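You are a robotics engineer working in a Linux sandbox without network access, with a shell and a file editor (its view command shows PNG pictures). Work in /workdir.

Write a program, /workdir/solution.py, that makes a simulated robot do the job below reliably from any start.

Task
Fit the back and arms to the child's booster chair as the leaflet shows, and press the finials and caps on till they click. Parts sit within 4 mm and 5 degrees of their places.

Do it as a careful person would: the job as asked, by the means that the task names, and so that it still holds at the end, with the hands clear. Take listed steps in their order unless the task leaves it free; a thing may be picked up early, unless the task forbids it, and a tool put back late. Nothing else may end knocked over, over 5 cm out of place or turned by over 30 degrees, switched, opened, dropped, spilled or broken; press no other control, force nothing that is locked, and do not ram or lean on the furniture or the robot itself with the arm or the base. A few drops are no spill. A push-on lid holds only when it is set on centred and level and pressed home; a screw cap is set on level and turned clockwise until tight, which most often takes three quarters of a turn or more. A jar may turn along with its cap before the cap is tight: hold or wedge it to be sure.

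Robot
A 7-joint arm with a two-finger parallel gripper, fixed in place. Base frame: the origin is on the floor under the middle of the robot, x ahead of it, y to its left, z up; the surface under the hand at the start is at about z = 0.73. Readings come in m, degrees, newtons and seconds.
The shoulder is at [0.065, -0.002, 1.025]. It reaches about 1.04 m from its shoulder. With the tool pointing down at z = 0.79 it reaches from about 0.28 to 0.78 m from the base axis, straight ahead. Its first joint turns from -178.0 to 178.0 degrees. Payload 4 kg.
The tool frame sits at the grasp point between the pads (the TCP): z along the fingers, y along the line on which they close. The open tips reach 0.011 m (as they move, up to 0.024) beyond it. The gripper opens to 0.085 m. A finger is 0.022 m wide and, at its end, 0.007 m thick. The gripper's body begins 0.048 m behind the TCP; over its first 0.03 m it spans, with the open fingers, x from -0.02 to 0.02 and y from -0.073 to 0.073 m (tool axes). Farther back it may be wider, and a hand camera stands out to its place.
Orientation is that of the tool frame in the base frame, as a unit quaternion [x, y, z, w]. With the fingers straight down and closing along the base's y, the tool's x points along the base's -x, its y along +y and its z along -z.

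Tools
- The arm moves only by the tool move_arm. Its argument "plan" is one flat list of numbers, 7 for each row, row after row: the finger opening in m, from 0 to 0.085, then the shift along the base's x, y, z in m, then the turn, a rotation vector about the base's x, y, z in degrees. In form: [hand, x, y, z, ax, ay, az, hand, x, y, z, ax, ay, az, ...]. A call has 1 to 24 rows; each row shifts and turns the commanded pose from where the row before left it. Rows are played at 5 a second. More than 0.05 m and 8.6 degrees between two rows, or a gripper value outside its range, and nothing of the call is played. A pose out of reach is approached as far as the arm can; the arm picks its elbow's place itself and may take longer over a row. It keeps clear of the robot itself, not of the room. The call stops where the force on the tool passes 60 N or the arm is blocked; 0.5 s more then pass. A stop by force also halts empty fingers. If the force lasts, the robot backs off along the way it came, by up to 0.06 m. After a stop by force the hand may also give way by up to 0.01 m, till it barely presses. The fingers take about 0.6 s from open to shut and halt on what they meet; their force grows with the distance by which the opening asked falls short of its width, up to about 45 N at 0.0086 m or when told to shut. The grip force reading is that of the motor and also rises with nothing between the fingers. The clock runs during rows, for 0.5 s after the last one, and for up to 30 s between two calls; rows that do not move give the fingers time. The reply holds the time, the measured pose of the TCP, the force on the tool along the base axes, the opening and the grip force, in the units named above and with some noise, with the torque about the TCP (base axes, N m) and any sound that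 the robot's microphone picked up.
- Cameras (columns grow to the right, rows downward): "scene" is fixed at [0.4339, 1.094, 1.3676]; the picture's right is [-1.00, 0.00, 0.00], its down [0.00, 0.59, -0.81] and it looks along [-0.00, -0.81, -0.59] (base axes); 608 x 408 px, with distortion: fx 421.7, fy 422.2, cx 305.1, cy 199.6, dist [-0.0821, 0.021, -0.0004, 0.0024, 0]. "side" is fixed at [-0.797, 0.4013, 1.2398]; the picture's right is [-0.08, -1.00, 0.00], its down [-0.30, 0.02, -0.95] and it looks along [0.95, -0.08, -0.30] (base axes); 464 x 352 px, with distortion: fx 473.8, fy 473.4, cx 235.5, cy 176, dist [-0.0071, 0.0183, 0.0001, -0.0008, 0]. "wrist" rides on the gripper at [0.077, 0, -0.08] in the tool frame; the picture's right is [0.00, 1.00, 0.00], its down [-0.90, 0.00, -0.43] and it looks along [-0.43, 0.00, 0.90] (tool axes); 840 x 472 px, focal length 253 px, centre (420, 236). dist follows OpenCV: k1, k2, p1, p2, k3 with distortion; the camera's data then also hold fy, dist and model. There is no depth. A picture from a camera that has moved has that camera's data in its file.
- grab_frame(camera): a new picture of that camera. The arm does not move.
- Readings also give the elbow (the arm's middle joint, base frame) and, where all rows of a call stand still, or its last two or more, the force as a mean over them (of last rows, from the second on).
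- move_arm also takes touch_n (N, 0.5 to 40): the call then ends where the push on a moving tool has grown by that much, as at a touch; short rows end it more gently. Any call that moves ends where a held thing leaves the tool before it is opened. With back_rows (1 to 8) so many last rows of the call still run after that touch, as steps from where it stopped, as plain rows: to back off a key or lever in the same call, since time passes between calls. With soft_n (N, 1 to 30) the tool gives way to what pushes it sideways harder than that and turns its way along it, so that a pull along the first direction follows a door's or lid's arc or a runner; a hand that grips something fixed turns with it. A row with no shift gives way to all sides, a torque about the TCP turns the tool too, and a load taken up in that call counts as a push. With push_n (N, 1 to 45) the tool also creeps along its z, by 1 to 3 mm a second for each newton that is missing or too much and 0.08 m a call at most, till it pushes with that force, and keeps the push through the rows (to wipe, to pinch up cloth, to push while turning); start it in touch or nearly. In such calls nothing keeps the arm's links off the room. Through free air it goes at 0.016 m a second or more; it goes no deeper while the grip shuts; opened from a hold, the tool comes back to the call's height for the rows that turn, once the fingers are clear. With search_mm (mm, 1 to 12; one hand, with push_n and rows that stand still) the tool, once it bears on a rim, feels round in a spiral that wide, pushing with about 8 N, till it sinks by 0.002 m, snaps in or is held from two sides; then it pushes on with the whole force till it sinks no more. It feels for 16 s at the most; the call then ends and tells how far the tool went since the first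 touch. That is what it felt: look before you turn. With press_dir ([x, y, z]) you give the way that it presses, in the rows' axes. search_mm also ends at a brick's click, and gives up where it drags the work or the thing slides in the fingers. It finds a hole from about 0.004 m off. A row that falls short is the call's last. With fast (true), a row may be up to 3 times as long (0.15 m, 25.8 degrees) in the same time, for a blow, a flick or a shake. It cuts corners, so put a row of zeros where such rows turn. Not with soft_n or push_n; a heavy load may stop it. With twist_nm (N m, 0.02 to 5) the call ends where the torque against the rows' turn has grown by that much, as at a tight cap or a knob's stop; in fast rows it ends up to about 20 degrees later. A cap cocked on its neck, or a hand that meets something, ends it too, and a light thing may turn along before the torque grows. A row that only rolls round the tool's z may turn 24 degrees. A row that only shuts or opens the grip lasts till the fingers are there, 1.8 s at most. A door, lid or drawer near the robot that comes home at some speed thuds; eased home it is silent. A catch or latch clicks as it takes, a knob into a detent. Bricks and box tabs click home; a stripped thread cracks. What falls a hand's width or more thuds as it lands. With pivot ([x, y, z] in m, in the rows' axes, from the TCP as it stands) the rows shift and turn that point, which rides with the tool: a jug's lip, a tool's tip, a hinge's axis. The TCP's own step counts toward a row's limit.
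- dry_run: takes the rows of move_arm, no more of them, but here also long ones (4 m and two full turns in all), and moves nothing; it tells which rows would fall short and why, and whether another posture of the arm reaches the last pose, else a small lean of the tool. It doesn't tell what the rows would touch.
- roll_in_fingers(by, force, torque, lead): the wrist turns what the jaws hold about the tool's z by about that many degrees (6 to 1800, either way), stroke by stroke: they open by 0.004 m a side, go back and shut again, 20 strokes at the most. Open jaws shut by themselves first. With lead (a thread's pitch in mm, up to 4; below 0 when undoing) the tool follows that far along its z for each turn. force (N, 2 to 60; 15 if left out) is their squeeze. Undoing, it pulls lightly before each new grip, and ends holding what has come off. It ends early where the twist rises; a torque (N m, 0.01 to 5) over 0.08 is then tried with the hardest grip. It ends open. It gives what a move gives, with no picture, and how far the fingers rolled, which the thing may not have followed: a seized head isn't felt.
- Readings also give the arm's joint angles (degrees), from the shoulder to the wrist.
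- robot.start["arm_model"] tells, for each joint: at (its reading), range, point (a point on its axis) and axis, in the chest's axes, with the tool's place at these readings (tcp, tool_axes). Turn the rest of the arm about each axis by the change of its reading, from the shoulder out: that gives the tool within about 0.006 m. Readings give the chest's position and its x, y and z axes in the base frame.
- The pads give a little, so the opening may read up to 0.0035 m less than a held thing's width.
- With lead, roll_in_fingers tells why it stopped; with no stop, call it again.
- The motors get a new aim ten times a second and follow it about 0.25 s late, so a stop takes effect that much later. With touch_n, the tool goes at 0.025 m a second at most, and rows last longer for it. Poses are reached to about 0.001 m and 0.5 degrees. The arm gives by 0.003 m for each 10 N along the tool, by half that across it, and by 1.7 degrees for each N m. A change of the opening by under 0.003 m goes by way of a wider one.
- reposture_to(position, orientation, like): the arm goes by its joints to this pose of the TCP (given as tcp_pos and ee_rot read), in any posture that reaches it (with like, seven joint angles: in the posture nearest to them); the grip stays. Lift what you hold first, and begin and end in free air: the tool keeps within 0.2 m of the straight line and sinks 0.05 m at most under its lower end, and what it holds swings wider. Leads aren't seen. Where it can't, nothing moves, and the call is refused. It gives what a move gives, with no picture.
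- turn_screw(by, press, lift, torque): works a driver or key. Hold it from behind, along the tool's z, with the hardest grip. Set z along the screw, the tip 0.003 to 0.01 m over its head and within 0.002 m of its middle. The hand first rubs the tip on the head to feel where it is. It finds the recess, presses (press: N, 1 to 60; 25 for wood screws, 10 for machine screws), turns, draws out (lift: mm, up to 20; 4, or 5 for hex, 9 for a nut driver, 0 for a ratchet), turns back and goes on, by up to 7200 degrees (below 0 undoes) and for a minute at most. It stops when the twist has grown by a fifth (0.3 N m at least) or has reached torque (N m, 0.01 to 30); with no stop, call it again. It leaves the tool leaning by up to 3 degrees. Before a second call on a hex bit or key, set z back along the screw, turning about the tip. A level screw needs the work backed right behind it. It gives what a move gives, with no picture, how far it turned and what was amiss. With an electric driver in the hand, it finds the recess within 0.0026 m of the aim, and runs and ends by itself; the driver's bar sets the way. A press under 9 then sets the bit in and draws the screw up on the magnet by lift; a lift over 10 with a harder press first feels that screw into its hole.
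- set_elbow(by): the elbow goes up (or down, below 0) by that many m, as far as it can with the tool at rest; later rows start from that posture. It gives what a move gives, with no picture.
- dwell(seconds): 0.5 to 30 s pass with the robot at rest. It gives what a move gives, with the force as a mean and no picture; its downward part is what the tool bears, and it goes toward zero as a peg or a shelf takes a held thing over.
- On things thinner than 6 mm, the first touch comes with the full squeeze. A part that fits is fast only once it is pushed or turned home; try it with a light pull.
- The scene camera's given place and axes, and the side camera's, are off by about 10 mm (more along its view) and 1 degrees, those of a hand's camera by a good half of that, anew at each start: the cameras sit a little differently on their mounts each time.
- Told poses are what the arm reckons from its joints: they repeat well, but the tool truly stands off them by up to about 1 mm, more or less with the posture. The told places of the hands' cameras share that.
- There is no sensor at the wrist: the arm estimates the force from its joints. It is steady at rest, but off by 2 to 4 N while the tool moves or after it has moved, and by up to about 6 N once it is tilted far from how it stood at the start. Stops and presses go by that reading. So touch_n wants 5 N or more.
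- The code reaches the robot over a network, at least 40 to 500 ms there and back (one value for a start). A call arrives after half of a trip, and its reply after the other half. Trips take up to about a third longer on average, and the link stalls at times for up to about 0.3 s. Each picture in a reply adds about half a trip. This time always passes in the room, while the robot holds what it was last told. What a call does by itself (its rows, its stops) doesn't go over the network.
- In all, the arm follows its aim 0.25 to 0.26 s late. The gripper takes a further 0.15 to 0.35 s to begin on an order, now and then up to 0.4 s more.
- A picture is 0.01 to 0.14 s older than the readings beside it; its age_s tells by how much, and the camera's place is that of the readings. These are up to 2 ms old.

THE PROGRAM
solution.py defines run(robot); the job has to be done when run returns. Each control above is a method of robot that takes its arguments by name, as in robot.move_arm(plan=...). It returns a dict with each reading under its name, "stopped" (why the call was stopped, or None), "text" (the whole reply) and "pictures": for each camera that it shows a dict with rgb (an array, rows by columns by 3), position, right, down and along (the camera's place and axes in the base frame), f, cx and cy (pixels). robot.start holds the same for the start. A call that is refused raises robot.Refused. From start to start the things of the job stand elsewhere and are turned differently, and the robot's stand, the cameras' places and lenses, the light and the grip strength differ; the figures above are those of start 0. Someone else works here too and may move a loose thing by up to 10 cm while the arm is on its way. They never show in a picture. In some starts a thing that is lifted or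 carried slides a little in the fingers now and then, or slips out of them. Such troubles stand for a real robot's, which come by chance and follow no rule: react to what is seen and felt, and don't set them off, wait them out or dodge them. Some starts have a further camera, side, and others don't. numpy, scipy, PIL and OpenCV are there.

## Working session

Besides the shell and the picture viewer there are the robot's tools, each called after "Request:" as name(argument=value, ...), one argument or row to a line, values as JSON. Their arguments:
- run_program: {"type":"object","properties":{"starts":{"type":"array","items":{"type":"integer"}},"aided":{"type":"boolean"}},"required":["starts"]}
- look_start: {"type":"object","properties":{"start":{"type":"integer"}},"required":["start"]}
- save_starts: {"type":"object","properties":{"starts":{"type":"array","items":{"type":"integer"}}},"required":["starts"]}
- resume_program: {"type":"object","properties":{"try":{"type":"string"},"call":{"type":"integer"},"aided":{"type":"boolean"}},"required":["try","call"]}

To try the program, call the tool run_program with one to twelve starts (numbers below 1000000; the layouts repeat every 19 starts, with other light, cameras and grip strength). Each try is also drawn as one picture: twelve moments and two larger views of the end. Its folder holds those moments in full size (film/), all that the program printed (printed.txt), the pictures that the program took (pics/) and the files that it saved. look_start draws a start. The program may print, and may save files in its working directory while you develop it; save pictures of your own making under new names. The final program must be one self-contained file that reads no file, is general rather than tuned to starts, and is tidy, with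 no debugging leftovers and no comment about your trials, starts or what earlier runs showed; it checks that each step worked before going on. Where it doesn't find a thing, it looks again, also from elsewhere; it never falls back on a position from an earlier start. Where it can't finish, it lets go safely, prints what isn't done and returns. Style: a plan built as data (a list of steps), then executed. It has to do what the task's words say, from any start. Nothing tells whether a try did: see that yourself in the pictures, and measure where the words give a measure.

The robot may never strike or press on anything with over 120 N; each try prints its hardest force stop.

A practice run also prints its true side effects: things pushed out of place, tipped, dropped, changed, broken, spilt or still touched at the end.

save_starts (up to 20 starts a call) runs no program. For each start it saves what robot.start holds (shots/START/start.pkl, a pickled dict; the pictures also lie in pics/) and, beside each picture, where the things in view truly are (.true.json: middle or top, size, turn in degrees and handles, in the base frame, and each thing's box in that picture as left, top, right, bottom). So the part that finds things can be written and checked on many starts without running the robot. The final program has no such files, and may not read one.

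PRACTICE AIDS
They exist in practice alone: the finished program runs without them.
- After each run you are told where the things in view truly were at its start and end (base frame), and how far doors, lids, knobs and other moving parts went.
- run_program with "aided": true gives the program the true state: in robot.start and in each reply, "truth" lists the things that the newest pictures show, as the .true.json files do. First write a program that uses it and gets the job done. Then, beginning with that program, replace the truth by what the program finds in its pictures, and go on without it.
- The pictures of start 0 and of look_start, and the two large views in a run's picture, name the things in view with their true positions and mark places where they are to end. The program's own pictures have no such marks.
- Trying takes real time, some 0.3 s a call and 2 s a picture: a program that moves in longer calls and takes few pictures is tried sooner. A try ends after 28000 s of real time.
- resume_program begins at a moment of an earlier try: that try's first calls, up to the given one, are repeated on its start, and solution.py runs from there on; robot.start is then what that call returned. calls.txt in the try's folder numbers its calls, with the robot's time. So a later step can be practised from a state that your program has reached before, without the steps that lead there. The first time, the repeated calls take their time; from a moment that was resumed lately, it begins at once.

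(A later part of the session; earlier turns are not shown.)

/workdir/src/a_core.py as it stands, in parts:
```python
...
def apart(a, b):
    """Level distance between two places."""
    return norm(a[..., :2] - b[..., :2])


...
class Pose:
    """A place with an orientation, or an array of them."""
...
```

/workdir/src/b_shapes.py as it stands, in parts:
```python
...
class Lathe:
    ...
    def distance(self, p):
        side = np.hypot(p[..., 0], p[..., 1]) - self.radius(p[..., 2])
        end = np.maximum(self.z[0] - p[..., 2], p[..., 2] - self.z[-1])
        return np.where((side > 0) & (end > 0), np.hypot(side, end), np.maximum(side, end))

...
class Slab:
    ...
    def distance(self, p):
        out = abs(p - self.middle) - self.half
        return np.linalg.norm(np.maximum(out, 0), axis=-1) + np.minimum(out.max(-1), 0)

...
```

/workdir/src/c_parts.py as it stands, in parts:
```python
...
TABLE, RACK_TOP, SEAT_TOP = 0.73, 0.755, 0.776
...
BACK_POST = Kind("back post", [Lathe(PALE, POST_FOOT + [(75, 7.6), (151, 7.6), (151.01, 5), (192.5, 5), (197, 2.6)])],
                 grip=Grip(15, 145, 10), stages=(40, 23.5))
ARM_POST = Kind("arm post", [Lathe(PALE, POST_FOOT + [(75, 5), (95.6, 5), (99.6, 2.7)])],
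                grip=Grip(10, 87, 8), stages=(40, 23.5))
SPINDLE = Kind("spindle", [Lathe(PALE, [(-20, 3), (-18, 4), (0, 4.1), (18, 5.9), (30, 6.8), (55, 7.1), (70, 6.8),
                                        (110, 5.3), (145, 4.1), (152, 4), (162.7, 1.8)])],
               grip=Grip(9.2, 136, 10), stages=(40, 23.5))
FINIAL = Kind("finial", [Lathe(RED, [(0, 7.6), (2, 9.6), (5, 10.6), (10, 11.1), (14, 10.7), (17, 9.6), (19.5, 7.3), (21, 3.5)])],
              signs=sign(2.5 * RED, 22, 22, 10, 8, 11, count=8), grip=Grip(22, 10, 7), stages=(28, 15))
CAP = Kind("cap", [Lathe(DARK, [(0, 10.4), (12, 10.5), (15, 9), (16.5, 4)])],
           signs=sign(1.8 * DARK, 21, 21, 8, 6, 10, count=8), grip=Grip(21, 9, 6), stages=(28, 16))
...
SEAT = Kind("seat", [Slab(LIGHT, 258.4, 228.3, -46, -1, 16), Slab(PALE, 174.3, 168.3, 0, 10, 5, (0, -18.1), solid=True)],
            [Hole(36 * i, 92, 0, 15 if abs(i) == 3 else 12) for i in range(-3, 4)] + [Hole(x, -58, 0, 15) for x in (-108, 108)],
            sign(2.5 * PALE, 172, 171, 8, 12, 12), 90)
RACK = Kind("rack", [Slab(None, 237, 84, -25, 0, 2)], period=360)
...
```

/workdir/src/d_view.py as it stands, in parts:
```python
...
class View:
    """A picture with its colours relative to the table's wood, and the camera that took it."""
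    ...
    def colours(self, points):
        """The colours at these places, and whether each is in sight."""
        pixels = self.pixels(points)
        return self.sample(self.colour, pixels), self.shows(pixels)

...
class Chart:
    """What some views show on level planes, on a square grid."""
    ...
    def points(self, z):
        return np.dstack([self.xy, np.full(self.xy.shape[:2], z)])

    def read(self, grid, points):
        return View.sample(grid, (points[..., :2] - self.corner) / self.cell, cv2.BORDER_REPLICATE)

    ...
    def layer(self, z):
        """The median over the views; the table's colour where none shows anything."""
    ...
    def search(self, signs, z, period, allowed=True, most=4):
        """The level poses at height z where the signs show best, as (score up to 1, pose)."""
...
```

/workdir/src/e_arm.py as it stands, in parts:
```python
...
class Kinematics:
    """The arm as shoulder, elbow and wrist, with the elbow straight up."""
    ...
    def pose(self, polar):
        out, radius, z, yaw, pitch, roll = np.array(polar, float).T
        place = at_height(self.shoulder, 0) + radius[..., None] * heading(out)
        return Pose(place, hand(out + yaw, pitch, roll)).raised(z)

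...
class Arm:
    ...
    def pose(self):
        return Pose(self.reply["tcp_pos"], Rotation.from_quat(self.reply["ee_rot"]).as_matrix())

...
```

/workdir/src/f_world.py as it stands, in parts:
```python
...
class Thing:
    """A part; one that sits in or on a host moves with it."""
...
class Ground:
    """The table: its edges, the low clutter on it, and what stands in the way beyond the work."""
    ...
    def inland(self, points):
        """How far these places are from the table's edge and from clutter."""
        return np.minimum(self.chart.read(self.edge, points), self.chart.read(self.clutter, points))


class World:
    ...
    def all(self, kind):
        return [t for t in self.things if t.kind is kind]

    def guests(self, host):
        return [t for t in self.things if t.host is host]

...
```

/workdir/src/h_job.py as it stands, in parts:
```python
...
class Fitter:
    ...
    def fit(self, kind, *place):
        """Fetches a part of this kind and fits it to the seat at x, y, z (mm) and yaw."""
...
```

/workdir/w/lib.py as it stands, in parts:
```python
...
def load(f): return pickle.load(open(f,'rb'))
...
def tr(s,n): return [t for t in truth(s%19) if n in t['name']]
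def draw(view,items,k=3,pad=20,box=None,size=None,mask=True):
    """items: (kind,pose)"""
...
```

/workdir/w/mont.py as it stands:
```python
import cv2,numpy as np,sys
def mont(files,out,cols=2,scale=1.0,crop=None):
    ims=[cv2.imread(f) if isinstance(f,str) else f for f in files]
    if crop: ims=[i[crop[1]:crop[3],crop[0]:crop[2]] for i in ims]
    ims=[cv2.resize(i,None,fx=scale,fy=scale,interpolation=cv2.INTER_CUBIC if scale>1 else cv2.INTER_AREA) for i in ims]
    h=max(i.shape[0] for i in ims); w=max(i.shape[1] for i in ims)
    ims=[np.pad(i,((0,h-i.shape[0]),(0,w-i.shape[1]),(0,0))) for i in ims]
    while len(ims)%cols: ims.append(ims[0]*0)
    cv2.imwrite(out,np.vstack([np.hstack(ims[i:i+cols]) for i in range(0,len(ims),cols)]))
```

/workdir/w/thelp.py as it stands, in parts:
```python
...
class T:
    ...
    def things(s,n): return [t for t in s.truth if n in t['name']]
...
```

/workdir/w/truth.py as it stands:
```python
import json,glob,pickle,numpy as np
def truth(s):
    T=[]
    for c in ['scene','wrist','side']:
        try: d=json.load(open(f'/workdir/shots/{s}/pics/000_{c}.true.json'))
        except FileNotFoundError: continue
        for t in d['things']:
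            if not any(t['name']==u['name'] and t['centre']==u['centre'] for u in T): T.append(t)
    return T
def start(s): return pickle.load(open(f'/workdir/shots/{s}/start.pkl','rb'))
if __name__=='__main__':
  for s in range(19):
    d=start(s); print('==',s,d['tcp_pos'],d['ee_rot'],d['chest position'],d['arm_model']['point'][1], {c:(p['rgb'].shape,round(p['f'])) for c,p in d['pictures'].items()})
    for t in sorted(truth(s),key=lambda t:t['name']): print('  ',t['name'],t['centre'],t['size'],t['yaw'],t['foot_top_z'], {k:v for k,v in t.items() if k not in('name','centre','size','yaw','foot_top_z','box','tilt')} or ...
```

```bash
cd /workdir; cut -c1-190 runs/015_start9/dev.txt | sed -n '1,200p'
```

```text
[  0   0.0] == survey (state 0)
[  1   1.3]   move 2  [0.3298 1.0705] [ 22. 158.  -0.  -0.] F [-0.2, 0.5, 2.1] T [-0.05, -0.02, 0.01] gap 85.2
[  2   3.1]   move 6  [0.33   1.0698] [ 48. 158.  -0.  -0.] F [0.4, -0.5, 0.6] T [0.14, -0.06, 0.03] gap 85.2
[  3  11.2]   repo 0  [0.3299 1.0698] [48.  0. -0.  0.] F [-1.8, 0.2, 3.2] T [-0.01, -0.28, -0.01] gap 85.2
[  4  12.6]   move 3  [0.4501 1.0803] [48. -0. 25. -0.] F [-0.5, 0.7, 3.3] T [-0.31, 0.12, -0.11] gap 85.2
[  5  12.6] PIC 0 wrist
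[  6  15.2]   move 5  [0.5502 1.0799] [70. -0. 30.  0.] F [-0.1, -0.2, 2.3] T [-0.1, 0.14, -0.01] gap 0.0
[  7  15.2] PIC 1 wrist
[  8  18.5]   move 8  [0.5498 1.0802] [31.  0. 30.  0.] F [2.1, 1.2, 2.2] T [-0.21, 0.5, -0.03] gap 0.0
[  9  18.5] PIC 2 wrist
[ 10  22.0]   move 9  [0.4881 1.0092] [ 48. -80.   0.  -0.] F [-1.5, 0.7, 3.5] T [-0.05, -0.16, 0.12] gap 0.0
[ 11  22.0] PIC 3 wrist
[ 11  22.0]     find_seat True
[ 11  22.0]     find_rack True
[ 12  30.1]   move 21  [0.5198 0.9086] [48. 80. -0. -0.] F [-0.8, -0.2, 3.0] T [0.01, -0.12, -0.07] gap 85.2
[ 13  30.1] PIC 4 wrist
[ 13  30.1]     fit_rack 0.8171735376294413
[ 13  30.1]     find_loose [0.712 0.219 0.73 ]
[ 13  30.1]     find_loose [0.238 0.607 0.73 ]
[ 13  30.1]     find_loose [0.375 0.621 0.73 ]
[ 13  30.1]     find_loose [0.596 0.463 0.73 ]
[ 13  30.1]     find_loose None
[ 13  30.1]     find_loose [0.21  0.485 0.73 ]
[ 13  30.1]     find_loose [0.26  0.279 0.73 ]
[ 13  30.1] == fit (state 1) back post -108 92 0 0
[ 13  30.1] == take (state 2) cost 0.0 back post
[ 14  38.8]   set_ 0 {'by': 0.15} [0.5195 0.9085] [48. 80. -0. -0.] F [0.5, 0.0, 1.7] T [0.02, 0.08, -0.06] gap 85.2 out of reach, approached as far as the arm can: row 1
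[ 15  44.0]   move 19  [0.6266 0.988 ] [ 25. -26.   0.   0.] F [-1.7, 0.0, 2.3] T [0.05, -0.18, -0.07] gap 32.8
[ 16  44.0] PIC 5 wrist
[ 16  44.0]     fit_rack 0.39788842133536073
[ 16  44.0]     fit back post  sup 0.47 n 100 [-0.  -0.1  0.   0.  -0.1  0. ] lean 0.1
[ 17  48.3]   move 15 {'touch_n': 8.0} [0.627  0.9136] [ 25. -26.   0.   0.] F [-1.9, 0.0, 2.5] T [0.02, -0.16, -0.05] gap 32.8
[ 18  49.6]   move 1  [0.6271 0.9137] [ 25. -26.  -0.  -0.] F [-1.7, 0.9, 2.7] T [-0.09, -0.12, -0.04] gap 14.8
[ 19  50.8]   move 3  [0.6275 0.9537] [ 25. -26.   0.   0.] F [-1.7, -0.2, 0.3] T [0.01, -0.21, -0.05] gap 14.8
[ 20  54.3]   move 12  [0.636 0.975] [58.  4.  0. -0.] F [-0.2, -0.8, 1.4] T [0.22, -0.09, -0.1] gap 14.8
[ 20  54.3] == lower (state 3) 
[ 21  54.3] PIC 6 wrist
[ 21  54.3]     fit seat  sup 0.85 n 352 [-0.1  0.1  0.1  0.   0.   0. ] lean 0.0
[ 21  54.3]     fit back post held sup 0.37 n 101 [ 3.   0.2  3.2  0.5 -1.7 -0. ] lean 2.0
[ 22  57.6]   move 7 {'touch_n': 8.0} [0.6359 0.9559] [58.  4. -1.  2.] F [-0.3, -1.3, 1.9] T [0.2, -0.1, -0.02] gap 14.8
[ 23  57.6] PIC 7 wrist
[ 23  57.6]     fit seat  sup 0.83 n 358 [-0.1  0.1  0.1  0.   0.  -0.1] lean 0.0
[ 23  57.6]     fit back post held sup 0.48 n 103 [-1.1 -1.3 -0.1 -0.5  0.7  0. ] lean 0.9
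[ 24  60.7]   move 9 {'touch_n': 8.0} [0.6369 0.9338] [58.  4. -1.  1.] F [0.7, -0.1, 3.8] T [0.11, 0.02, 0.05] gap 14.8 stopped in row 9: the force on the tool changed by as much as was ask
[ 24  60.7] == press (state 4) back post
[ 25  62.5]   move 6 {'touch_n': 15.0} [0.6375 0.9338] [58.  4. -0.  1.] F [-0.4, -1.6, 15.0] T [0.07, -0.13, -0.03] gap 14.8
[ 25  62.5] == let_go (state 5) seat
[ 26  64.2]   move 1  [0.6375 0.9338] [58.  4. -0.  1.] F [-1.2, -0.3, 3.1] T [0.07, -0.26, 0.01] gap 32.8
[ 27  65.8]   move 5  [0.636 1.006] [58.  4. -1.  0.] F [-0.9, 2.5, 3.2] T [-0.29, -0.11, 0.07] gap 32.8
[ 27  65.8] == verify (state 6) back post 
[ 28  65.8] PIC 8 wrist
[ 28  65.8]     fit seat  sup 0.82 n 382 [ 0.3 -0.3 -0.1  0.  -0.   0. ] lean 0.0
[ 28  65.8]     fit back post  sup 0.41 n 107 [-0.1  0.7  0.1  1.4  0.3  0. ] lean 1.5
[ 28  65.8] == fit (state 7) back post 108 92 0 0
[ 28  65.8] == take (state 8) cost 0.0 back post
[ 29  69.6]   move 10  [0.6118 0.9869] [30.  0. -0. -0.] F [-2.2, 2.1, 2.7] T [-0.28, -0.22, 0.08] gap 32.8
[ 30  69.6] PIC 9 wrist
[ 30  69.6]     fit_rack 0.40969464923092025
[ 30  69.6]     fit back post  sup 0.54 n 101 [-0.  -0.1  0.  -0.  -0.1  0. ] lean 0.1
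[ 31  73.7]   move 15 {'touch_n': 8.0} [0.6113 0.9134] [30.  0.  0. -0.] F [-1.9, -1.0, 2.6] T [0.26, -0.25, 0.06] gap 32.8
[ 32  75.0]   move 1  [0.6114 0.9137] [30.  0.  0. -0.] F [-1.1, 0.2, 2.3] T [0.1, -0.17, 0.04] gap 14.8
[ 33  76.2]   move 3  [0.6113 0.9537] [30.  0.  0. -0.] F [0.2, -0.8, 1.1] T [0.17, 0.09, -0.17] gap 14.8
[ 34  78.2]   move 5  [0.6307 0.9738] [38. -6.  0. -0.] F [-0.2, -0.2, 2.5] T [0.1, -0.01, -0.11] gap 14.8
[ 34  78.2] == lower (state 9) 
[ 35  78.2] PIC 10 wrist
[ 35  78.2]     fit seat  sup 0.86 n 340 [ 0.   0.3  0.3 -0.   0.  -0. ] lean 0.0
[ 35  78.2]     fit back post held sup 0.28 n 96 [ 1.5 -0.4 -2.8 -0.1  0.2 -0. ] lean 0.0
[ 36  80.6]   move 7 {'touch_n': 8.0} [0.6309 0.9581] [38. -6.  0. -0.] F [-0.3, 0.8, 3.4] T [-0.11, -0.02, 0.04] gap 14.8
[ 37  80.6] PIC 11 wrist
[ 37  80.6]     fit seat  sup 0.84 n 338 [ 0.1 -0.3  0.2 -0.   0.   0. ] lean 0.0
[ 37  80.6]     fit back post held sup 0.32 n 101 [ 1.6 -1.4 -2.8 -0.2  0.2 -0. ] lean 0.1
[ 38  83.4]   move 9 {'touch_n': 8.0} [0.6312 0.9338] [38. -6.  0. -0.] F [-0.6, -1.0, 6.8] T [0.03, 0.16, 0.08] gap 14.8
[ 38  83.4] == press (state 10) back post
[ 39  85.2]   move 6 {'touch_n': 15.0} [0.6318 0.9315] [38. -6.  1. -0.] F [-1.9, -0.2, 15.3] T [-0.09, -0.16, 0.04] gap 14.8
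[ 39  85.2] == let_go (state 11) seat
[ 40  86.9]   move 1  [0.6315 0.9314] [38. -6.  1.  0.] F [-2.4, 0.1, 1.3] T [-0.05, -0.29, 0.04] gap 32.8
[ 41  88.6]   move 5  [0.6314 1.0005] [38. -6.  0. -0.] F [-1.6, 1.8, 1.5] T [-0.13, -0.21, -0.12] gap 32.8
[ 41  88.6] == verify (state 12) back post 
[ 42  88.6] PIC 12 wrist
[ 42  88.6]     fit seat  sup 0.86 n 379 [-0.1 -0.1  0.   0.   0.  -0.1] lean 0.0
[ 42  88.6]     fit back post  sup 0.21 n 103 [-0.1  0.2  0.6  1.1 -0.7  0. ] lean 1.3
[ 42  88.6] == fit (state 13) arm post -108 -58 0 0
[ 42  88.6] == take (state 14) cost 0.0 arm post
[ 43  92.3]   move 11  [0.4425 0.8973] [17. -1. -0. -0.] F [-1.0, 0.2, 3.9] T [-0.05, -0.13, 0.02] gap 27.6
[ 44  92.3] PIC 13 wrist
[ 44  92.3]     fit_rack 0.5810864045213008
[ 44  92.3]     fit arm post  sup 0.67 n 63 [ 0.1  0.  -0.   0.1  0.6  0. ] lean 0.6
[ 45  95.2]   move 9 {'touch_n': 8.0} [0.4424 0.8575] [17. -2. -0.  0.] F [0.3, -0.4, 2.8] T [0.15, 0.11, 0.13] gap 27.6
[ 46  96.5]   move 1  [0.4424 0.8576] [17. -2. -0.  0.] F [-1.0, -0.8, 3.4] T [0.18, -0.09, 0.08] gap 10.0
[ 47  97.8]   move 3  [0.4419 0.8974] [17. -2. -0.  0.] F [0.1, 0.8, 2.8] T [-0.1, -0.06, -0.11] gap 10.0
[ 48 101.6]   move 14  [0.4886 0.9188] [61.  1.  0. -0.] F [1.4, 0.8, 3.0] T [-0.05, 0.11, -0.01] gap 10.0
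[ 48 101.6] == lower (state 15) 
[ 49 101.6] PIC 14 wrist
[ 49 101.6]     fit seat  sup 0.87 n 525 [-0.2  0.6 -0.3 -0.  -0.1 -0. ] lean 0.1
[ 49 101.6]     fit arm post held sup 0.81 n 61 [ 2.5  0.1 -0.5  0.1 -0.6 -0. ] lean 1.0
[ 50 103.9]   move 7 {'touch_n': 8.0} [0.4882 0.9018] [61.  1. -0.  0.] F [0.1, 1.9, 3.8] T [-0.19, -0.04, 0.09] gap 10.0
[ 51 103.9] PIC 15 wrist
[ 51 103.9]     fit seat  sup 0.87 n 508 [ 0.2 -0.1  0.  -0.  -0.1  0. ] lean 0.1
[ 51 103.9]     fit arm post held sup 0.77 n 61 [-0.4 -0.4 -1.4  0.4  1.3 -0. ] lean 1.1
[ 52 106.8]   move 9 {'touch_n': 8.0} [0.4864 0.8776] [61.  1.  1.  0.] F [-0.3, 0.4, 3.9] T [0.1, -0.18, 0.07] gap 10.0
[ 52 106.8] == press (state 16) arm post
[ 53 108.6]   move 6 {'touch_n': 15.0} [0.4879 0.8754] [61.  1.  2.  0.] F [-0.6, -0.5, 18.2] T [0.03, -0.1, 0.05] gap 10.0
[ 53 108.6] == let_go (state 17) seat
[ 54 110.3]   move 1  [0.4883 0.8752] [61.  1.  2.  0.] F [-0.4, -0.3, 1.8] T [0.09, -0.13, 0.02] gap 28.0
[ 55 111.3]   move 2  [0.4858 0.9018] [61.  1.  1.  0.] F [-0.4, 2.4, 2.1] T [-0.21, -0.12, -0.1] gap 28.0
[ 55 111.3] == verify (state 18) arm post 
[ 56 111.3] PIC 16 wrist
[ 56 111.3]     fit seat  sup 0.87 n 497 [-0.3  0.  -0.3 -0.  -0.1  0. ] lean 0.1
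[ 56 111.3]     fit arm post  sup 0.94 n 63 [-0.4  1.   0.3  0.2  0.2  0. ] lean 0.2
[ 56 111.3] == fit (state 19) arm post 108 -58 0 0
[ 56 111.3] == take (state 20) cost 0.0 arm post
[ 57 114.8]   move 9  [0.4216 0.8972] [22.  7.  0. -0.] F [0.3, 0.5, 1.2] T [0.02, 0.03, -0.09] gap 28.0
[ 58 114.8] PIC 17 wrist
[ 58 114.8]     fit_rack 0.6612012842511011
[ 58 114.8]     fit arm post  sup 0.76 n 61 [ 0.   0.1  0.  -0.1 -0.1  0. ] lean 0.1
[ 59 117.6]   move 9 {'touch_n': 8.0} [0.4212 0.8573] [22.  7.  0. -0.] F [-1.5, 0.1, 1.8] T [0.06, -0.25, 0.04] gap 27.6
[ 60 119.1]   move 1  [0.4213 0.8574] [22.  7.  1.  0.] F [-1.3, -1.4, 0.6] T [0.3, -0.23, -0.01] gap 10.0
[ 61 120.3]   move 3  [0.4219 0.8975] [22.  7.  1.  0.] F [-1.1, 0.4, 1.4] T [-0.01, -0.15, 0.0] gap 10.0
[ 62 122.3]   move 5  [0.4833 0.9179] [36. -4.  0.  0.] F [0.3, 0.2, 1.1] T [-0.06, 0.0, 0.02] gap 10.0
[ 62 122.3] == lower (state 21) 
[ 63 122.3] PIC 18 wrist
[ 63 122.3]     fit seat  sup 0.90 n 507 [ 0.4 -0.2 -0.   0.1  0.1  0.1] lean 0.1
[ 63 122.3]     fit arm post held sup 0.57 n 58 [ 1.5  0.  -0.9  0.2  0.  -0. ] lean 0.2
[ 64 124.7]   move 7 {'touch_n': 8.0} [0.4817 0.9022] [35. -4.  0.  0.] F [-0.3, 0.7, 2.9] T [-0.03, -0.07, 0.1] gap 10.0
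[ 65 124.7] PIC 19 wrist
[ 65 124.7]     fit seat  sup 0.89 n 495 [0.1 0.1 0.1 0.1 0.1 0. ] lean 0.1
[ 65 124.7]     fit arm post held sup 0.53 n 60 [ 0.8 -0.4  0.2 -0.1 -0.3 -0. ] lean 0.5
[ 66 127.5]   move 9 {'touch_n': 8.0} [0.4821 0.8776] [35. -3.  0.  0.] F [-0.1, 0.7, 7.4] T [-0.03, 0.02, -0.01] gap 10.0
[ 66 127.5] == press (state 22) arm post
[ 67 129.8]   move 6 {'touch_n': 15.0} [0.4826 0.8754] [35. -3.  1.  0.] F [-1.6, -1.4, 3.5] T [0.31, -0.17, -0.04] gap 10.0 stopped in row 6: the force on the tool changed by as much as was
[ 67 129.8] == let_go (state 23) seat
[ 68 131.2]   move 1  [0.4814 0.8754] [36. -3. -0. -0.] F [-1.9, 0.7, 2.2] T [0.0, -0.18, 0.02] gap 28.0
[ 69 132.3]   move 2  [0.4814 0.9054] [35. -3.  0. -0.] F [0.0, 0.2, 3.4] T [0.03, 0.01, -0.13] gap 28.0
[ 69 132.3] == verify (state 24) arm post 
[ 70 132.3] PIC 20 wrist
[ 70 132.3]     fit seat  sup 0.88 n 483 [-0.  -0.1 -0.1  0.1  0.1 -0. ] lean 0.1
[ 70 132.3]     fit arm post  sup 0.73 n 68 [ 0.2  2.1  2.2  0.6 -0.1  0. ] lean 0.7
[ 70 132.3] == fit (state 25) armrest -108 10.2 75 90
[ 70 132.3] == take (state 26) cost 0.9 armrest
[ 71 136.6]   move 13  [0.6033 0.7958] [ 75. -32.   9.  -0.] F [0.1, 0.1, 3.1] T [-0.03, 0.11, -0.05] gap 48.0
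[ 72 136.6] PIC 21 wrist
[ 72 136.6]     fit armrest  sup 0.90 n 156 [ 0.1  0.3  0.   0.   0.  -0.1] lean 0.0
[ 73 139.3]   move 9 {'touch_n': 8.0} [0.6036 0.7567] [ 75. -32.   9.  -0.] F [-0.1, 0.8, 4.1] T [-0.21, 0.18, 0.09] gap 48.0
[ 74 140.6]   move 1  [0.6036 0.7566] [ 75. -32.   9.  -0.] F [1.4, 1.2, 4.0] T [-0.27, 0.36, 0.08] gap 30.0
[ 75 141.9]   move 3  [0.6041 0.797 ] [ 75. -32.   9.  -0.] F [0.0, 0.6, 2.7] T [-0.12, 0.04, -0.09] gap 30.0
[ 76 144.9]   move 9  [0.5229 1.0154] [ 60. -14.   9.  -0.] F [1.0, 0.6, 1.6] T [-0.15, 0.31, -0.08] gap 30.0
[ 76 144.9] == lower (state 27) 
[ 77 144.9] PIC 22 wrist
[ 77 144.9]     fit seat  sup 0.98 n 310 [-0.3  0.5 -0.4  0.  -0.  -0. ] lean 0.0
[ 77 144.9]     fit armrest held sup 0.71 n 129 [ 2.1  1.  -0.8 -0.1 -0.4  0.2] lean 0.4
[ 78 147.0]   move 6 {'touch_n': 8.0} [0.5215 1.0036] [ 60. -14.   9.  -0.] F [0.6, 0.9, 3.5] T [-0.24, 0.26, 0.03] gap 30.0
[ 79 147.0] PIC 23 wrist
[ 79 147.0]     fit seat  sup 0.99 n 315 [-0.2 -0.2 -0.2 -0.   0.  -0. ] lean 0.0
[ 79 147.0]     fit armrest held sup 0.71 n 129 [-0.4 -0.2  0.2 -0.2 -0.2 -0. ] lean 0.3
[ 80 150.6]   move 13 {'touch_n': 8.0} [0.5219 0.9628] [ 60. -13.   9.  -0.] F [0.7, -1.0, 3.3] T [0.04, 0.21, 0.09] gap 30.0
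[ 81 150.6] PIC 24 wrist
[ 81 150.6]     fit seat  sup 0.96 n 329 [ 0.3  0.1 -0.2 -0.   0.  -0.1] lean 0.1
[ 81 150.6]     fit armrest held sup 0.61 n 126 [-1.  -0.1 -1.4 -0.   0.2 -0.1] lean 1.1
[ 82 154.7]   move 16 {'touch_n': 8.0} [0.5228 0.9077] [ 60. -13.   9.  -1.] F [0.0, 1.0, 2.1] T [-0.1, 0.02, 0.07] gap 30.0
[ 83 154.7] PIC 25 wrist
[ 83 154.7]     fit seat  sup 0.96 n 345 [ 0.1 -0.1 -0.4 -0.  -0.1 -0. ] lean 0.1
[ 83 154.7]     fit armrest held sup 0.62 n 117 [-0.5  0.   1.1  0.   0.4 -0.1] lean 1.0
[ 84 158.3]   move 11 {'touch_n': 8.0} [0.524  0.8774] [ 60. -14.   9.  -0.] F [0.4, 1.5, 2.8] T [-0.24, 0.02, 0.01] gap 30.0 stopped in row 11: the force on the tool changed by as much as w
[ 84 158.3] == press (state 28) armrest
[ 85 160.4]   move 6 {'touch_n': 15.0} [0.5242 0.8773] [ 60. -14.   9.  -0.] F [-1.9, -0.2, 3.1] T [0.03, -0.23, -0.05] gap 30.0 stopped in row 6: the force on the tool changed by as much as
[ 85 160.4] == let_go (state 29) seat
[ 86 161.7]   move 1  [0.5231 0.8774] [ 60. -14.   9.  -0.] F [0.6, -1.6, 1.6] T [0.2, 0.16, 0.0] gap 48.0
[ 87 162.7]   move 2  [0.5226 0.9073] [ 60. -14.   9.  -0.] F [-0.5, -0.5, 3.1] T [-0.03, 0.07, -0.04] gap 48.0
[ 87 162.7] == verify (state 30) armrest 
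[ 88 162.7] PIC 26 wrist
[ 88 162.7]     fit seat  sup 0.94 n 380 [-0.4 -0.2  0.1 -0.1 -0.1 -0. ] lean 0.1
[ 88 162.7]     fit armrest  sup 0.54 n 131 [-0.7  0.3 -2.8 -0.   0.1  0.1] lean 0.8
[ 88 162.7] == fit (state 31) armrest 108 10.2 75 90
[ 88 162.7] == take (state 32) cost 2.8 armrest
[ 89 165.9]   move 8  [0.6667 0.799 ] [ 64. -28.  10.   7.] F [-0.3, -0.1, 2.9] T [0.08, 0.15, 0.01] gap 48.0
[ 90 165.9] PIC 27 wrist
[ 90 165.9]     fit armrest  sup 0.89 n 157 [ 0.4  0.6  0.   0.   0.  -0.3] lean 0.0
[ 91 168.6]   move 9 {'touch_n': 8.0} [0.6675 0.7595] [ 65. -28.  10.   7.] F [0.1, 0.1, 3.7] T [0.03, 0.24, 0.13] gap 48.0
[ 92 170.6]   move 1  [0.6676 0.7595] [ 65. -29.  10.   7.] F [-0.2, 1.1, 3.0] T [-0.05, 0.11, 0.11] gap 30.4
[ 93 171.9]   move 3  [0.6677 0.7987] [ 65. -28.  10.   7.] F [0.9, 1.2, 1.2] T [-0.12, 0.21, -0.07] gap 30.4
[ 94 175.8]   move 15  [0.5169 1.0184] [36. 10. 10. -0.] F [-0.4, 0.2, 2.0] T [-0.08, 0.01, -0.02] gap 30.4
[ 94 175.8] == lower (state 33) 
[ 95 175.8] PIC 28 wrist
[ 95 175.8]     fit seat  sup 0.93 n 328 [ 0.1  0.  -0.4  0.   0.   0.1] lean 0.0
[ 95 175.8]     fit armrest held sup 0.55 n 137 [ 1.6  0.6 -0.6  0.6  0.6  0.3] lean 1.0
[ 96 177.9]   move 6 {'touch_n': 8.0} [0.5157 1.0065] [36. 10. 11.  0.] F [-0.1, 2.3, 1.8] T [-0.37, 0.0, 0.06] gap 30.4
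[ 97 177.9] PIC 29 wrist
[ 97 177.9]     fit seat  sup 0.93 n 339 [-0.1 -0.1 -0.3  0.   0.  -0.1] lean 0.1
[ 97 177.9]     fit armrest held sup 0.69 n 140 [ 1.   0.4 -1.2  0.3  1.1  0.2] lean 1.3
[ 98 181.5]   move 13 {'touch_n': 8.0} [0.5137 0.966 ] [36. 10. 12.  1.] F [1.5, 0.1, 1.8] T [0.07, 0.36, 0.15] gap 30.4
[ 99 181.5] PIC 30 wrist
[ 99 181.5]     fit seat  sup 0.93 n 341 [ 0.   0.1 -0.1  0.   0.   0.1] lean 0.0
[ 99 181.5]     fit armrest held sup 0.55 n 129 [-1.7  0.2  1.7 -0.   0.9  0. ] lean 0.8
[100 185.7]   move 16 {'touch_n': 8.0} [0.5153 0.9077] [36. 10. 13.  0.] F [-1.5, 0.1, 2.3] T [-0.02, -0.24, 0.1] gap 30.4
[101 185.7] PIC 31 wrist
[101 185.7]     fit seat  sup 0.93 n 354 [ 0.  -0.2 -0.2  0.1  0.   0. ] lean 0.1
[101 185.7]     fit armrest held sup 0.56 n 127 [-0.2 -0.2 -1.2 -0.1 -2.7  0.3] lean 2.7
[102 189.0]   move 12 {'touch_n': 8.0} [0.5169 0.8808] [36. 10. 10.  1.] F [-0.5, -0.7, 6.7] T [0.05, -0.11, 0.0] gap 30.4
[102 189.0] == press (state 34) armrest
[103 190.8]   move 6 {'touch_n': 15.0} [0.5178 0.8772] [36. 10. 11.  1.] F [-2.9, -1.4, 19.0] T [-0.03, 0.13, 0.13] gap 30.0
```

```bash
cd /workdir; cut -c1-190 runs/015_start14/dev.txt | sed -n '20,62p'
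```

```text
[ 13  28.5]     find_loose [0.436 0.658 0.73 ]
[ 13  28.5]     find_loose [0.419 0.158 0.73 ]
[ 13  28.5]     find_loose None
[ 13  28.5]     find_loose [0.258 0.321 0.73 ]
[ 13  28.5]     find_loose None
[ 13  28.5] == fit (state 1) back post -108 92 0 0
[ 13  28.5] == take (state 2) cost 0.3 back post
[ 14  41.3]   move 19  [0.7021 0.9863] [ 31. -25.  10.  -0.] F [-2.9, 0.3, -1.0] T [-0.11, -0.24, -0.17] gap 33.1
[ 15  41.3] PIC 5 wrist
[ 15  41.3]     fit_rack 0.3648461214958287
[ 15  41.3]     fit back post  sup 0.57 n 85 [ 0.  -0.   0.  -0.1 -0.   0. ] lean 0.1
[ 16  45.7]   move 15 {'touch_n': 8.0} [0.7027 0.9128] [ 31. -25.  10.  -0.] F [-2.4, -0.7, -2.3] T [0.01, -0.35, -0.1] gap 33.1
[ 17  47.2]   move 1  [0.7027 0.9127] [ 31. -25.  10.  -0.] F [-2.7, -0.7, -2.1] T [0.0, -0.45, -0.07] gap 14.7
[ 18  48.6]   move 3  [0.7024 0.9521] [ 31. -25.  10.  -0.] F [-1.5, -0.7, -3.6] T [-0.04, -0.32, -0.01] gap 14.7
[ 19  51.7]   move 10  [0.6345 0.9738] [59.  2. 10. -0.] F [-3.9, -1.4, -0.5] T [0.18, -0.5, -0.2] gap 14.7
[ 19  51.7] == lower (state 3) 
[ 20  51.7] PIC 6 wrist
[ 20  51.7]     fit seat  sup 0.83 n 303 [ 0.   0.   0.1 -0.  -0.   0. ] lean 0.0
[ 20  51.7]     fit back post held sup 0.47 n 79 [-0.2 -0.8 -1.3  0.1  0.6 -0. ] lean 0.6
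[ 21  54.5]   move 7 {'touch_n': 8.0} [0.6324 0.9581] [59.  2. 11. -0.] F [-3.4, -1.0, 0.5] T [0.05, -0.37, -0.21] gap 14.7
[ 22  54.5] PIC 7 wrist
[ 22  54.5]     fit seat  sup 0.81 n 292 [-0.2 -0.  -0.2 -0.   0.   0. ] lean 0.0
[ 22  54.5]     fit back post held sup 0.48 n 78 [-0.4  0.7  0.3  0.3  0.1  0. ] lean 0.4
[ 23  57.5]   move 9 {'touch_n': 8.0} [0.633  0.9328] [59.  2. 11. -0.] F [-2.6, -2.2, 1.3] T [0.2, -0.31, -0.02] gap 14.7
[ 23  57.5] == press (state 4) back post
[ 24  59.5]   move 6 {'touch_n': 15.0} [0.6349 0.9324] [59.  2. 12. -0.] F [-3.4, -2.6, 12.7] T [0.11, -0.55, -0.08] gap 14.7
[ 24  59.5] == let_go (state 5) seat
[ 25  61.3]   move 1  [0.6348 0.9324] [59.  2. 12.  0.] F [-2.7, -1.0, -1.9] T [0.23, -0.44, -0.08] gap 32.4
[ 26  62.9]   move 4  [0.6324 1.0003] [59.  2. 11. -0.] F [-0.8, -1.4, -2.5] T [0.22, 0.05, -0.07] gap 32.4
[ 26  62.9] == verify (state 6) back post 
[ 27  62.9] PIC 8 wrist
[ 27  62.9]     fit seat  sup 0.79 n 364 [ 0.8 -0.1 -0.6 -0.   0.   0.2] lean 0.0
[ 27  62.9]     fit back post  sup 0.41 n 94 [-0.9  1.4 -0.6  0.8  1.3  0. ] lean 1.5
[ 27  62.9] == fit (state 7) back post 108 92 0 0
[ 27  62.9] == take (state 8) cost 0.3 back post
[ 28  67.2]   move 11  [0.7076 0.9856] [27. -6. 10.  0.] F [-3.3, 0.0, -0.2] T [0.02, -0.37, 0.02] gap 32.4
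[ 29  67.2] PIC 9 wrist
[ 29  67.2]     fit_rack 0.3750508718059969
[ 29  67.2]     fit back post  sup 0.42 n 85 [ 0. -0. -0. -0.  0. -0.] lean 0.1
[ 29  67.2] !!  take the back post is not where it was
[ 29  67.2] !!  fit the back post is not where it was
[ 29  67.2] Traceback (most recent call last):
  File "solution.py", line 1258, in dev_run
```

```bash
cd /workdir/w; cat >> lib.py <<'E'
KINDS={k.name:k for k in list(globals().values()) if isinstance(k,Kind)}
class FakeArm: pass
def dev(run):
    f=glob.glob(f'/workdir/runs/{run}*/dev.pkl'); assert len(f)==1,f
    return load(f[0])
def devworld(D,d):
    W=World(); W.mount=d['mount']; A=FakeArm(); A.pose=Pose(*d['tool']); A.gap=d['gap']; W.arm=A
    W.things=[Thing(KINDS[n],Pose(p,R)) for n,p,R,h,x in d['things']]
    for t,(n,p,R,h,x) in zip(W.things,d['things']): t.host=None if h is None else A if h=='arm' else W.things[h]; t.__dict__.update(x)
    W.seat=next(iter(W.all(SEAT)),None); W.rack=next(iter(W.all(RACK)),None); W.held=next(iter(W.guests(A)),None)
    W.pegs=[t for t in W.things if t.kind in (BACK_POST,ARM_POST,SPINDLE)]
    if D['ground']:
        G=W.ground=Ground.__new__(Ground); G.wall,G.edge,G.clutter,c=D['ground']; G.chart=Chart([],c+0.7,0.7,0.004)
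    W.kin=Kinematics.__new__(Kinematics); W.kin.__dict__.update(d['kin'])
    return W
def devview(D,i,mount=None):
    P=D['pics'][i]; pic=dict(P['cam'],rgb=cv2.imdecode(P['png'],1)); W=devworld(D,P['state'])
    if P['tool'][0] is not None: W.arm.pose=Pose(P['tool'][0],Rotation.from_quat(P['tool'][1]).as_matrix())
    v=View(pic,W.mount if mount is None else mount,W.arm.pose,W.arm.gap) if P['camera']=='wrist' else View(pic)
    v.rgb=pic['rgb']; return v,W
E
cat > t3.py <<'E'
from lib import *
D=dev('015_start9'); ims=[]
print(D['pics'][6]['tool'],D['pics'][6]['state']['tool'][0],D['pics'][6]['state']['mount'])
for i in (5,6,7,10,11,14,18,12):
    v,W=devview(D,i); t=W.held or min(W.pegs,key=lambda t:apart(t.pose.p,W.arm.pose.p))
    ims.append(draw(v,[(t.kind,t.pose)],size=(330,620),pad=25))
mont(ims,'a.png',4)
E
python3 t3.py
```

```text
(None, None, None) [0.3988 0.5383 0.975 ] [-0.00461305 -0.00124521 -0.01266219 -0.17330019 -0.18923047  0.38268827]
```

View /workdir/w/a.png

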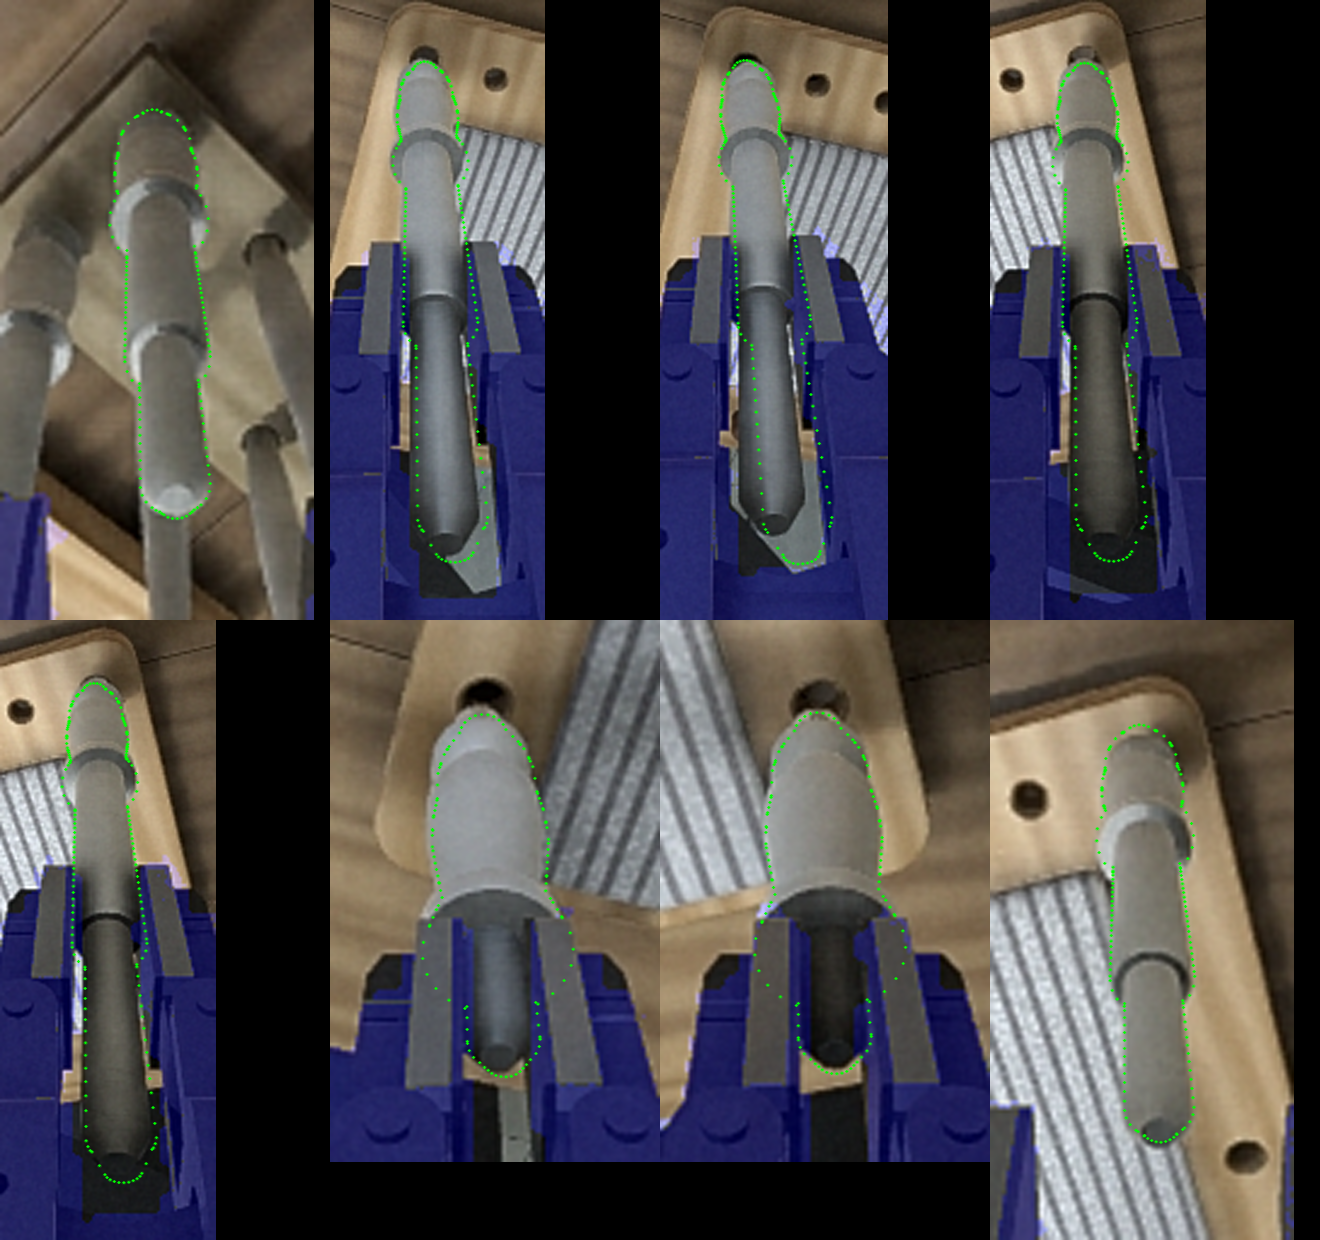

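```bash
cd /workdir/w; cat > t3.py <<'E'
from lib import *
ims=[]
for run,s in (('015_start9',9),('015_start14',14)):
    D=dev(run); W=devworld(D,D['states'][1]); vs=[devview(D,i,W.mount)[0] for i in range(5)]
    ch=Chart(vs,W.seat.pose.p,0.52,0.004); G=W.ground
    im=np.clip(np.exp(ch.layer(TABLE+.01))*1.15*np.array([180,135,85])-20,0,255).astype(np.uint8)[...,::-1].copy()
    for g,col in ((G.edge,(0,255,0)),(G.wall,(0,0,255)),(G.clutter,(255,0,0))):
        g=G.chart.read(g,ch.points(0)); cv2.drawContours(im,cv2.findContours((g<0).astype(np.uint8),cv2.RETR_LIST,cv2.CHAIN_APPROX_NONE)[0],-1,col,1)
    ims.append(cv2.resize(im[::-1],None,fx=2.4,fy=2.4))
    for t in tr(s,'finial')+tr(s,' cap'): print(t['name'],t['centre'],G.inland(np.array([t['centre']])),[bool(v.colours(np.array([t['centre']]))[1][0]) for v in vs])
    W.things=[t for t in W.things if t.kind not in (FINIAL,CAP)]
    for kind in (FINIAL,CAP):
      for sc,g in ch.search(kind.signs,TABLE,0,np.min([t.distance(ch.points(.742)) for t in W.things],0)>.008,8):
        th=Thing(kind,g); f=W.fit(th,vs,reach=.003,guess=W.fit(th,vs,reach=.009).pose); print('  ',kind.name,round(sc,2),g.p[:2].round(3),round(f.support,2),f.count,G.inland(g.p[None]).round(3))
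mont(ims,'a.png',2)
E
python3 t3.py
```

```text
red chair finial [0.122, 0.454, 0.741] [0.06389089] [True, False, True, False, False]
red chair finial [0.596, 0.463, 0.741] [0.08476454] [True, True, True, True, True]
dark armrest cap [0.211, 0.485, 0.738] [0.14858648] [True, False, True, False, False]
   finial 1.0 [0.595 0.461] 0.95 131 [0.087]
   finial 1.0 [0.123 0.453] 1.0 56 [0.064]
   finial 0.86 [0.863 0.645] 0.33 58 [-0.16]
   finial 0.7 [0.823 0.289] 0.37 47 [0.02]
   finial 0.59 [0.815 0.653] 0.08 71 [-0.161]
   finial 0.5 [0.759 0.229] 0.2 23 [0.023]
   finial 0.52 [0.787 0.505] 0.14 110 [-0.012]
   finial 0.48 [0.703 0.169] 0.19 31 [0.021]
   cap 0.97 [0.215 0.481] 1.0 48 [0.149]
   cap 0.92 [0.863 0.645] 0.48 54 [-0.16]
   cap 0.99 [0.131 0.449] 0.49 50 [0.067]
   cap 0.88 [0.231 0.645] 0.47 75 [0.037]
   cap 0.93 [0.591 0.457] 0.88 134 [0.092]
   cap 0.89 [0.267 0.281] 1.0 83 [0.043]
   cap 0.97 [-0.073  0.225] 0.62 26 [-0.236]
   cap 0.87 [0.343 0.829] 0.35 98 [-0.044]
red chair finial [0.42, 0.158, 0.741] [0.06304361] [True, False, False, True, True]
red chair finial [0.131, 0.439, 0.741] [0.0563217] [True, False, True, False, False]
dark armrest cap [0.485, 0.075, 0.738] [0.05059228] [False, False, False, False, True]
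   finial 0.98 [0.132 0.439] 1.0 50 [0.057]
   finial 0.99 [0.42  0.155] 1.0 64 [0.061]
   finial 0.8 [0.804 0.719] 0.24 55 [-0.172]
   finial 0.6 [0.748 0.555] 0.13 116 [0.002]
   finial 0.57 [0.788 0.755] 0.09 55 [-0.205]
   finial 0.43 [0.676 0.183] 0.15 33 [0.051]
   finial 0.49 [0.62  0.119] 0.16 32 [0.045]
   finial 0.38 [0.728 0.215] 0.14 56 [0.037]
   cap 1.0 [0.48  0.087] 1.0 28 [0.056]
   cap 0.99 [0.892 0.599] 0.43 49 [-0.072]
   cap 1.0 [0.14  0.435] 0.43 54 [0.06]
   cap 0.96 [0.8   0.723] 0.58 53 [-0.175]
   cap 0.85 [-0.108  0.211] 0.58 26 [-0.274]
   cap 0.96 [0.788 0.827] 0.27 54 [-0.273]
   cap 0.81 [0.34  0.827] 0.29 105 [-0.046]
   cap 0.87 [0.308 0.863] 0.48 102 [-0.082]
```

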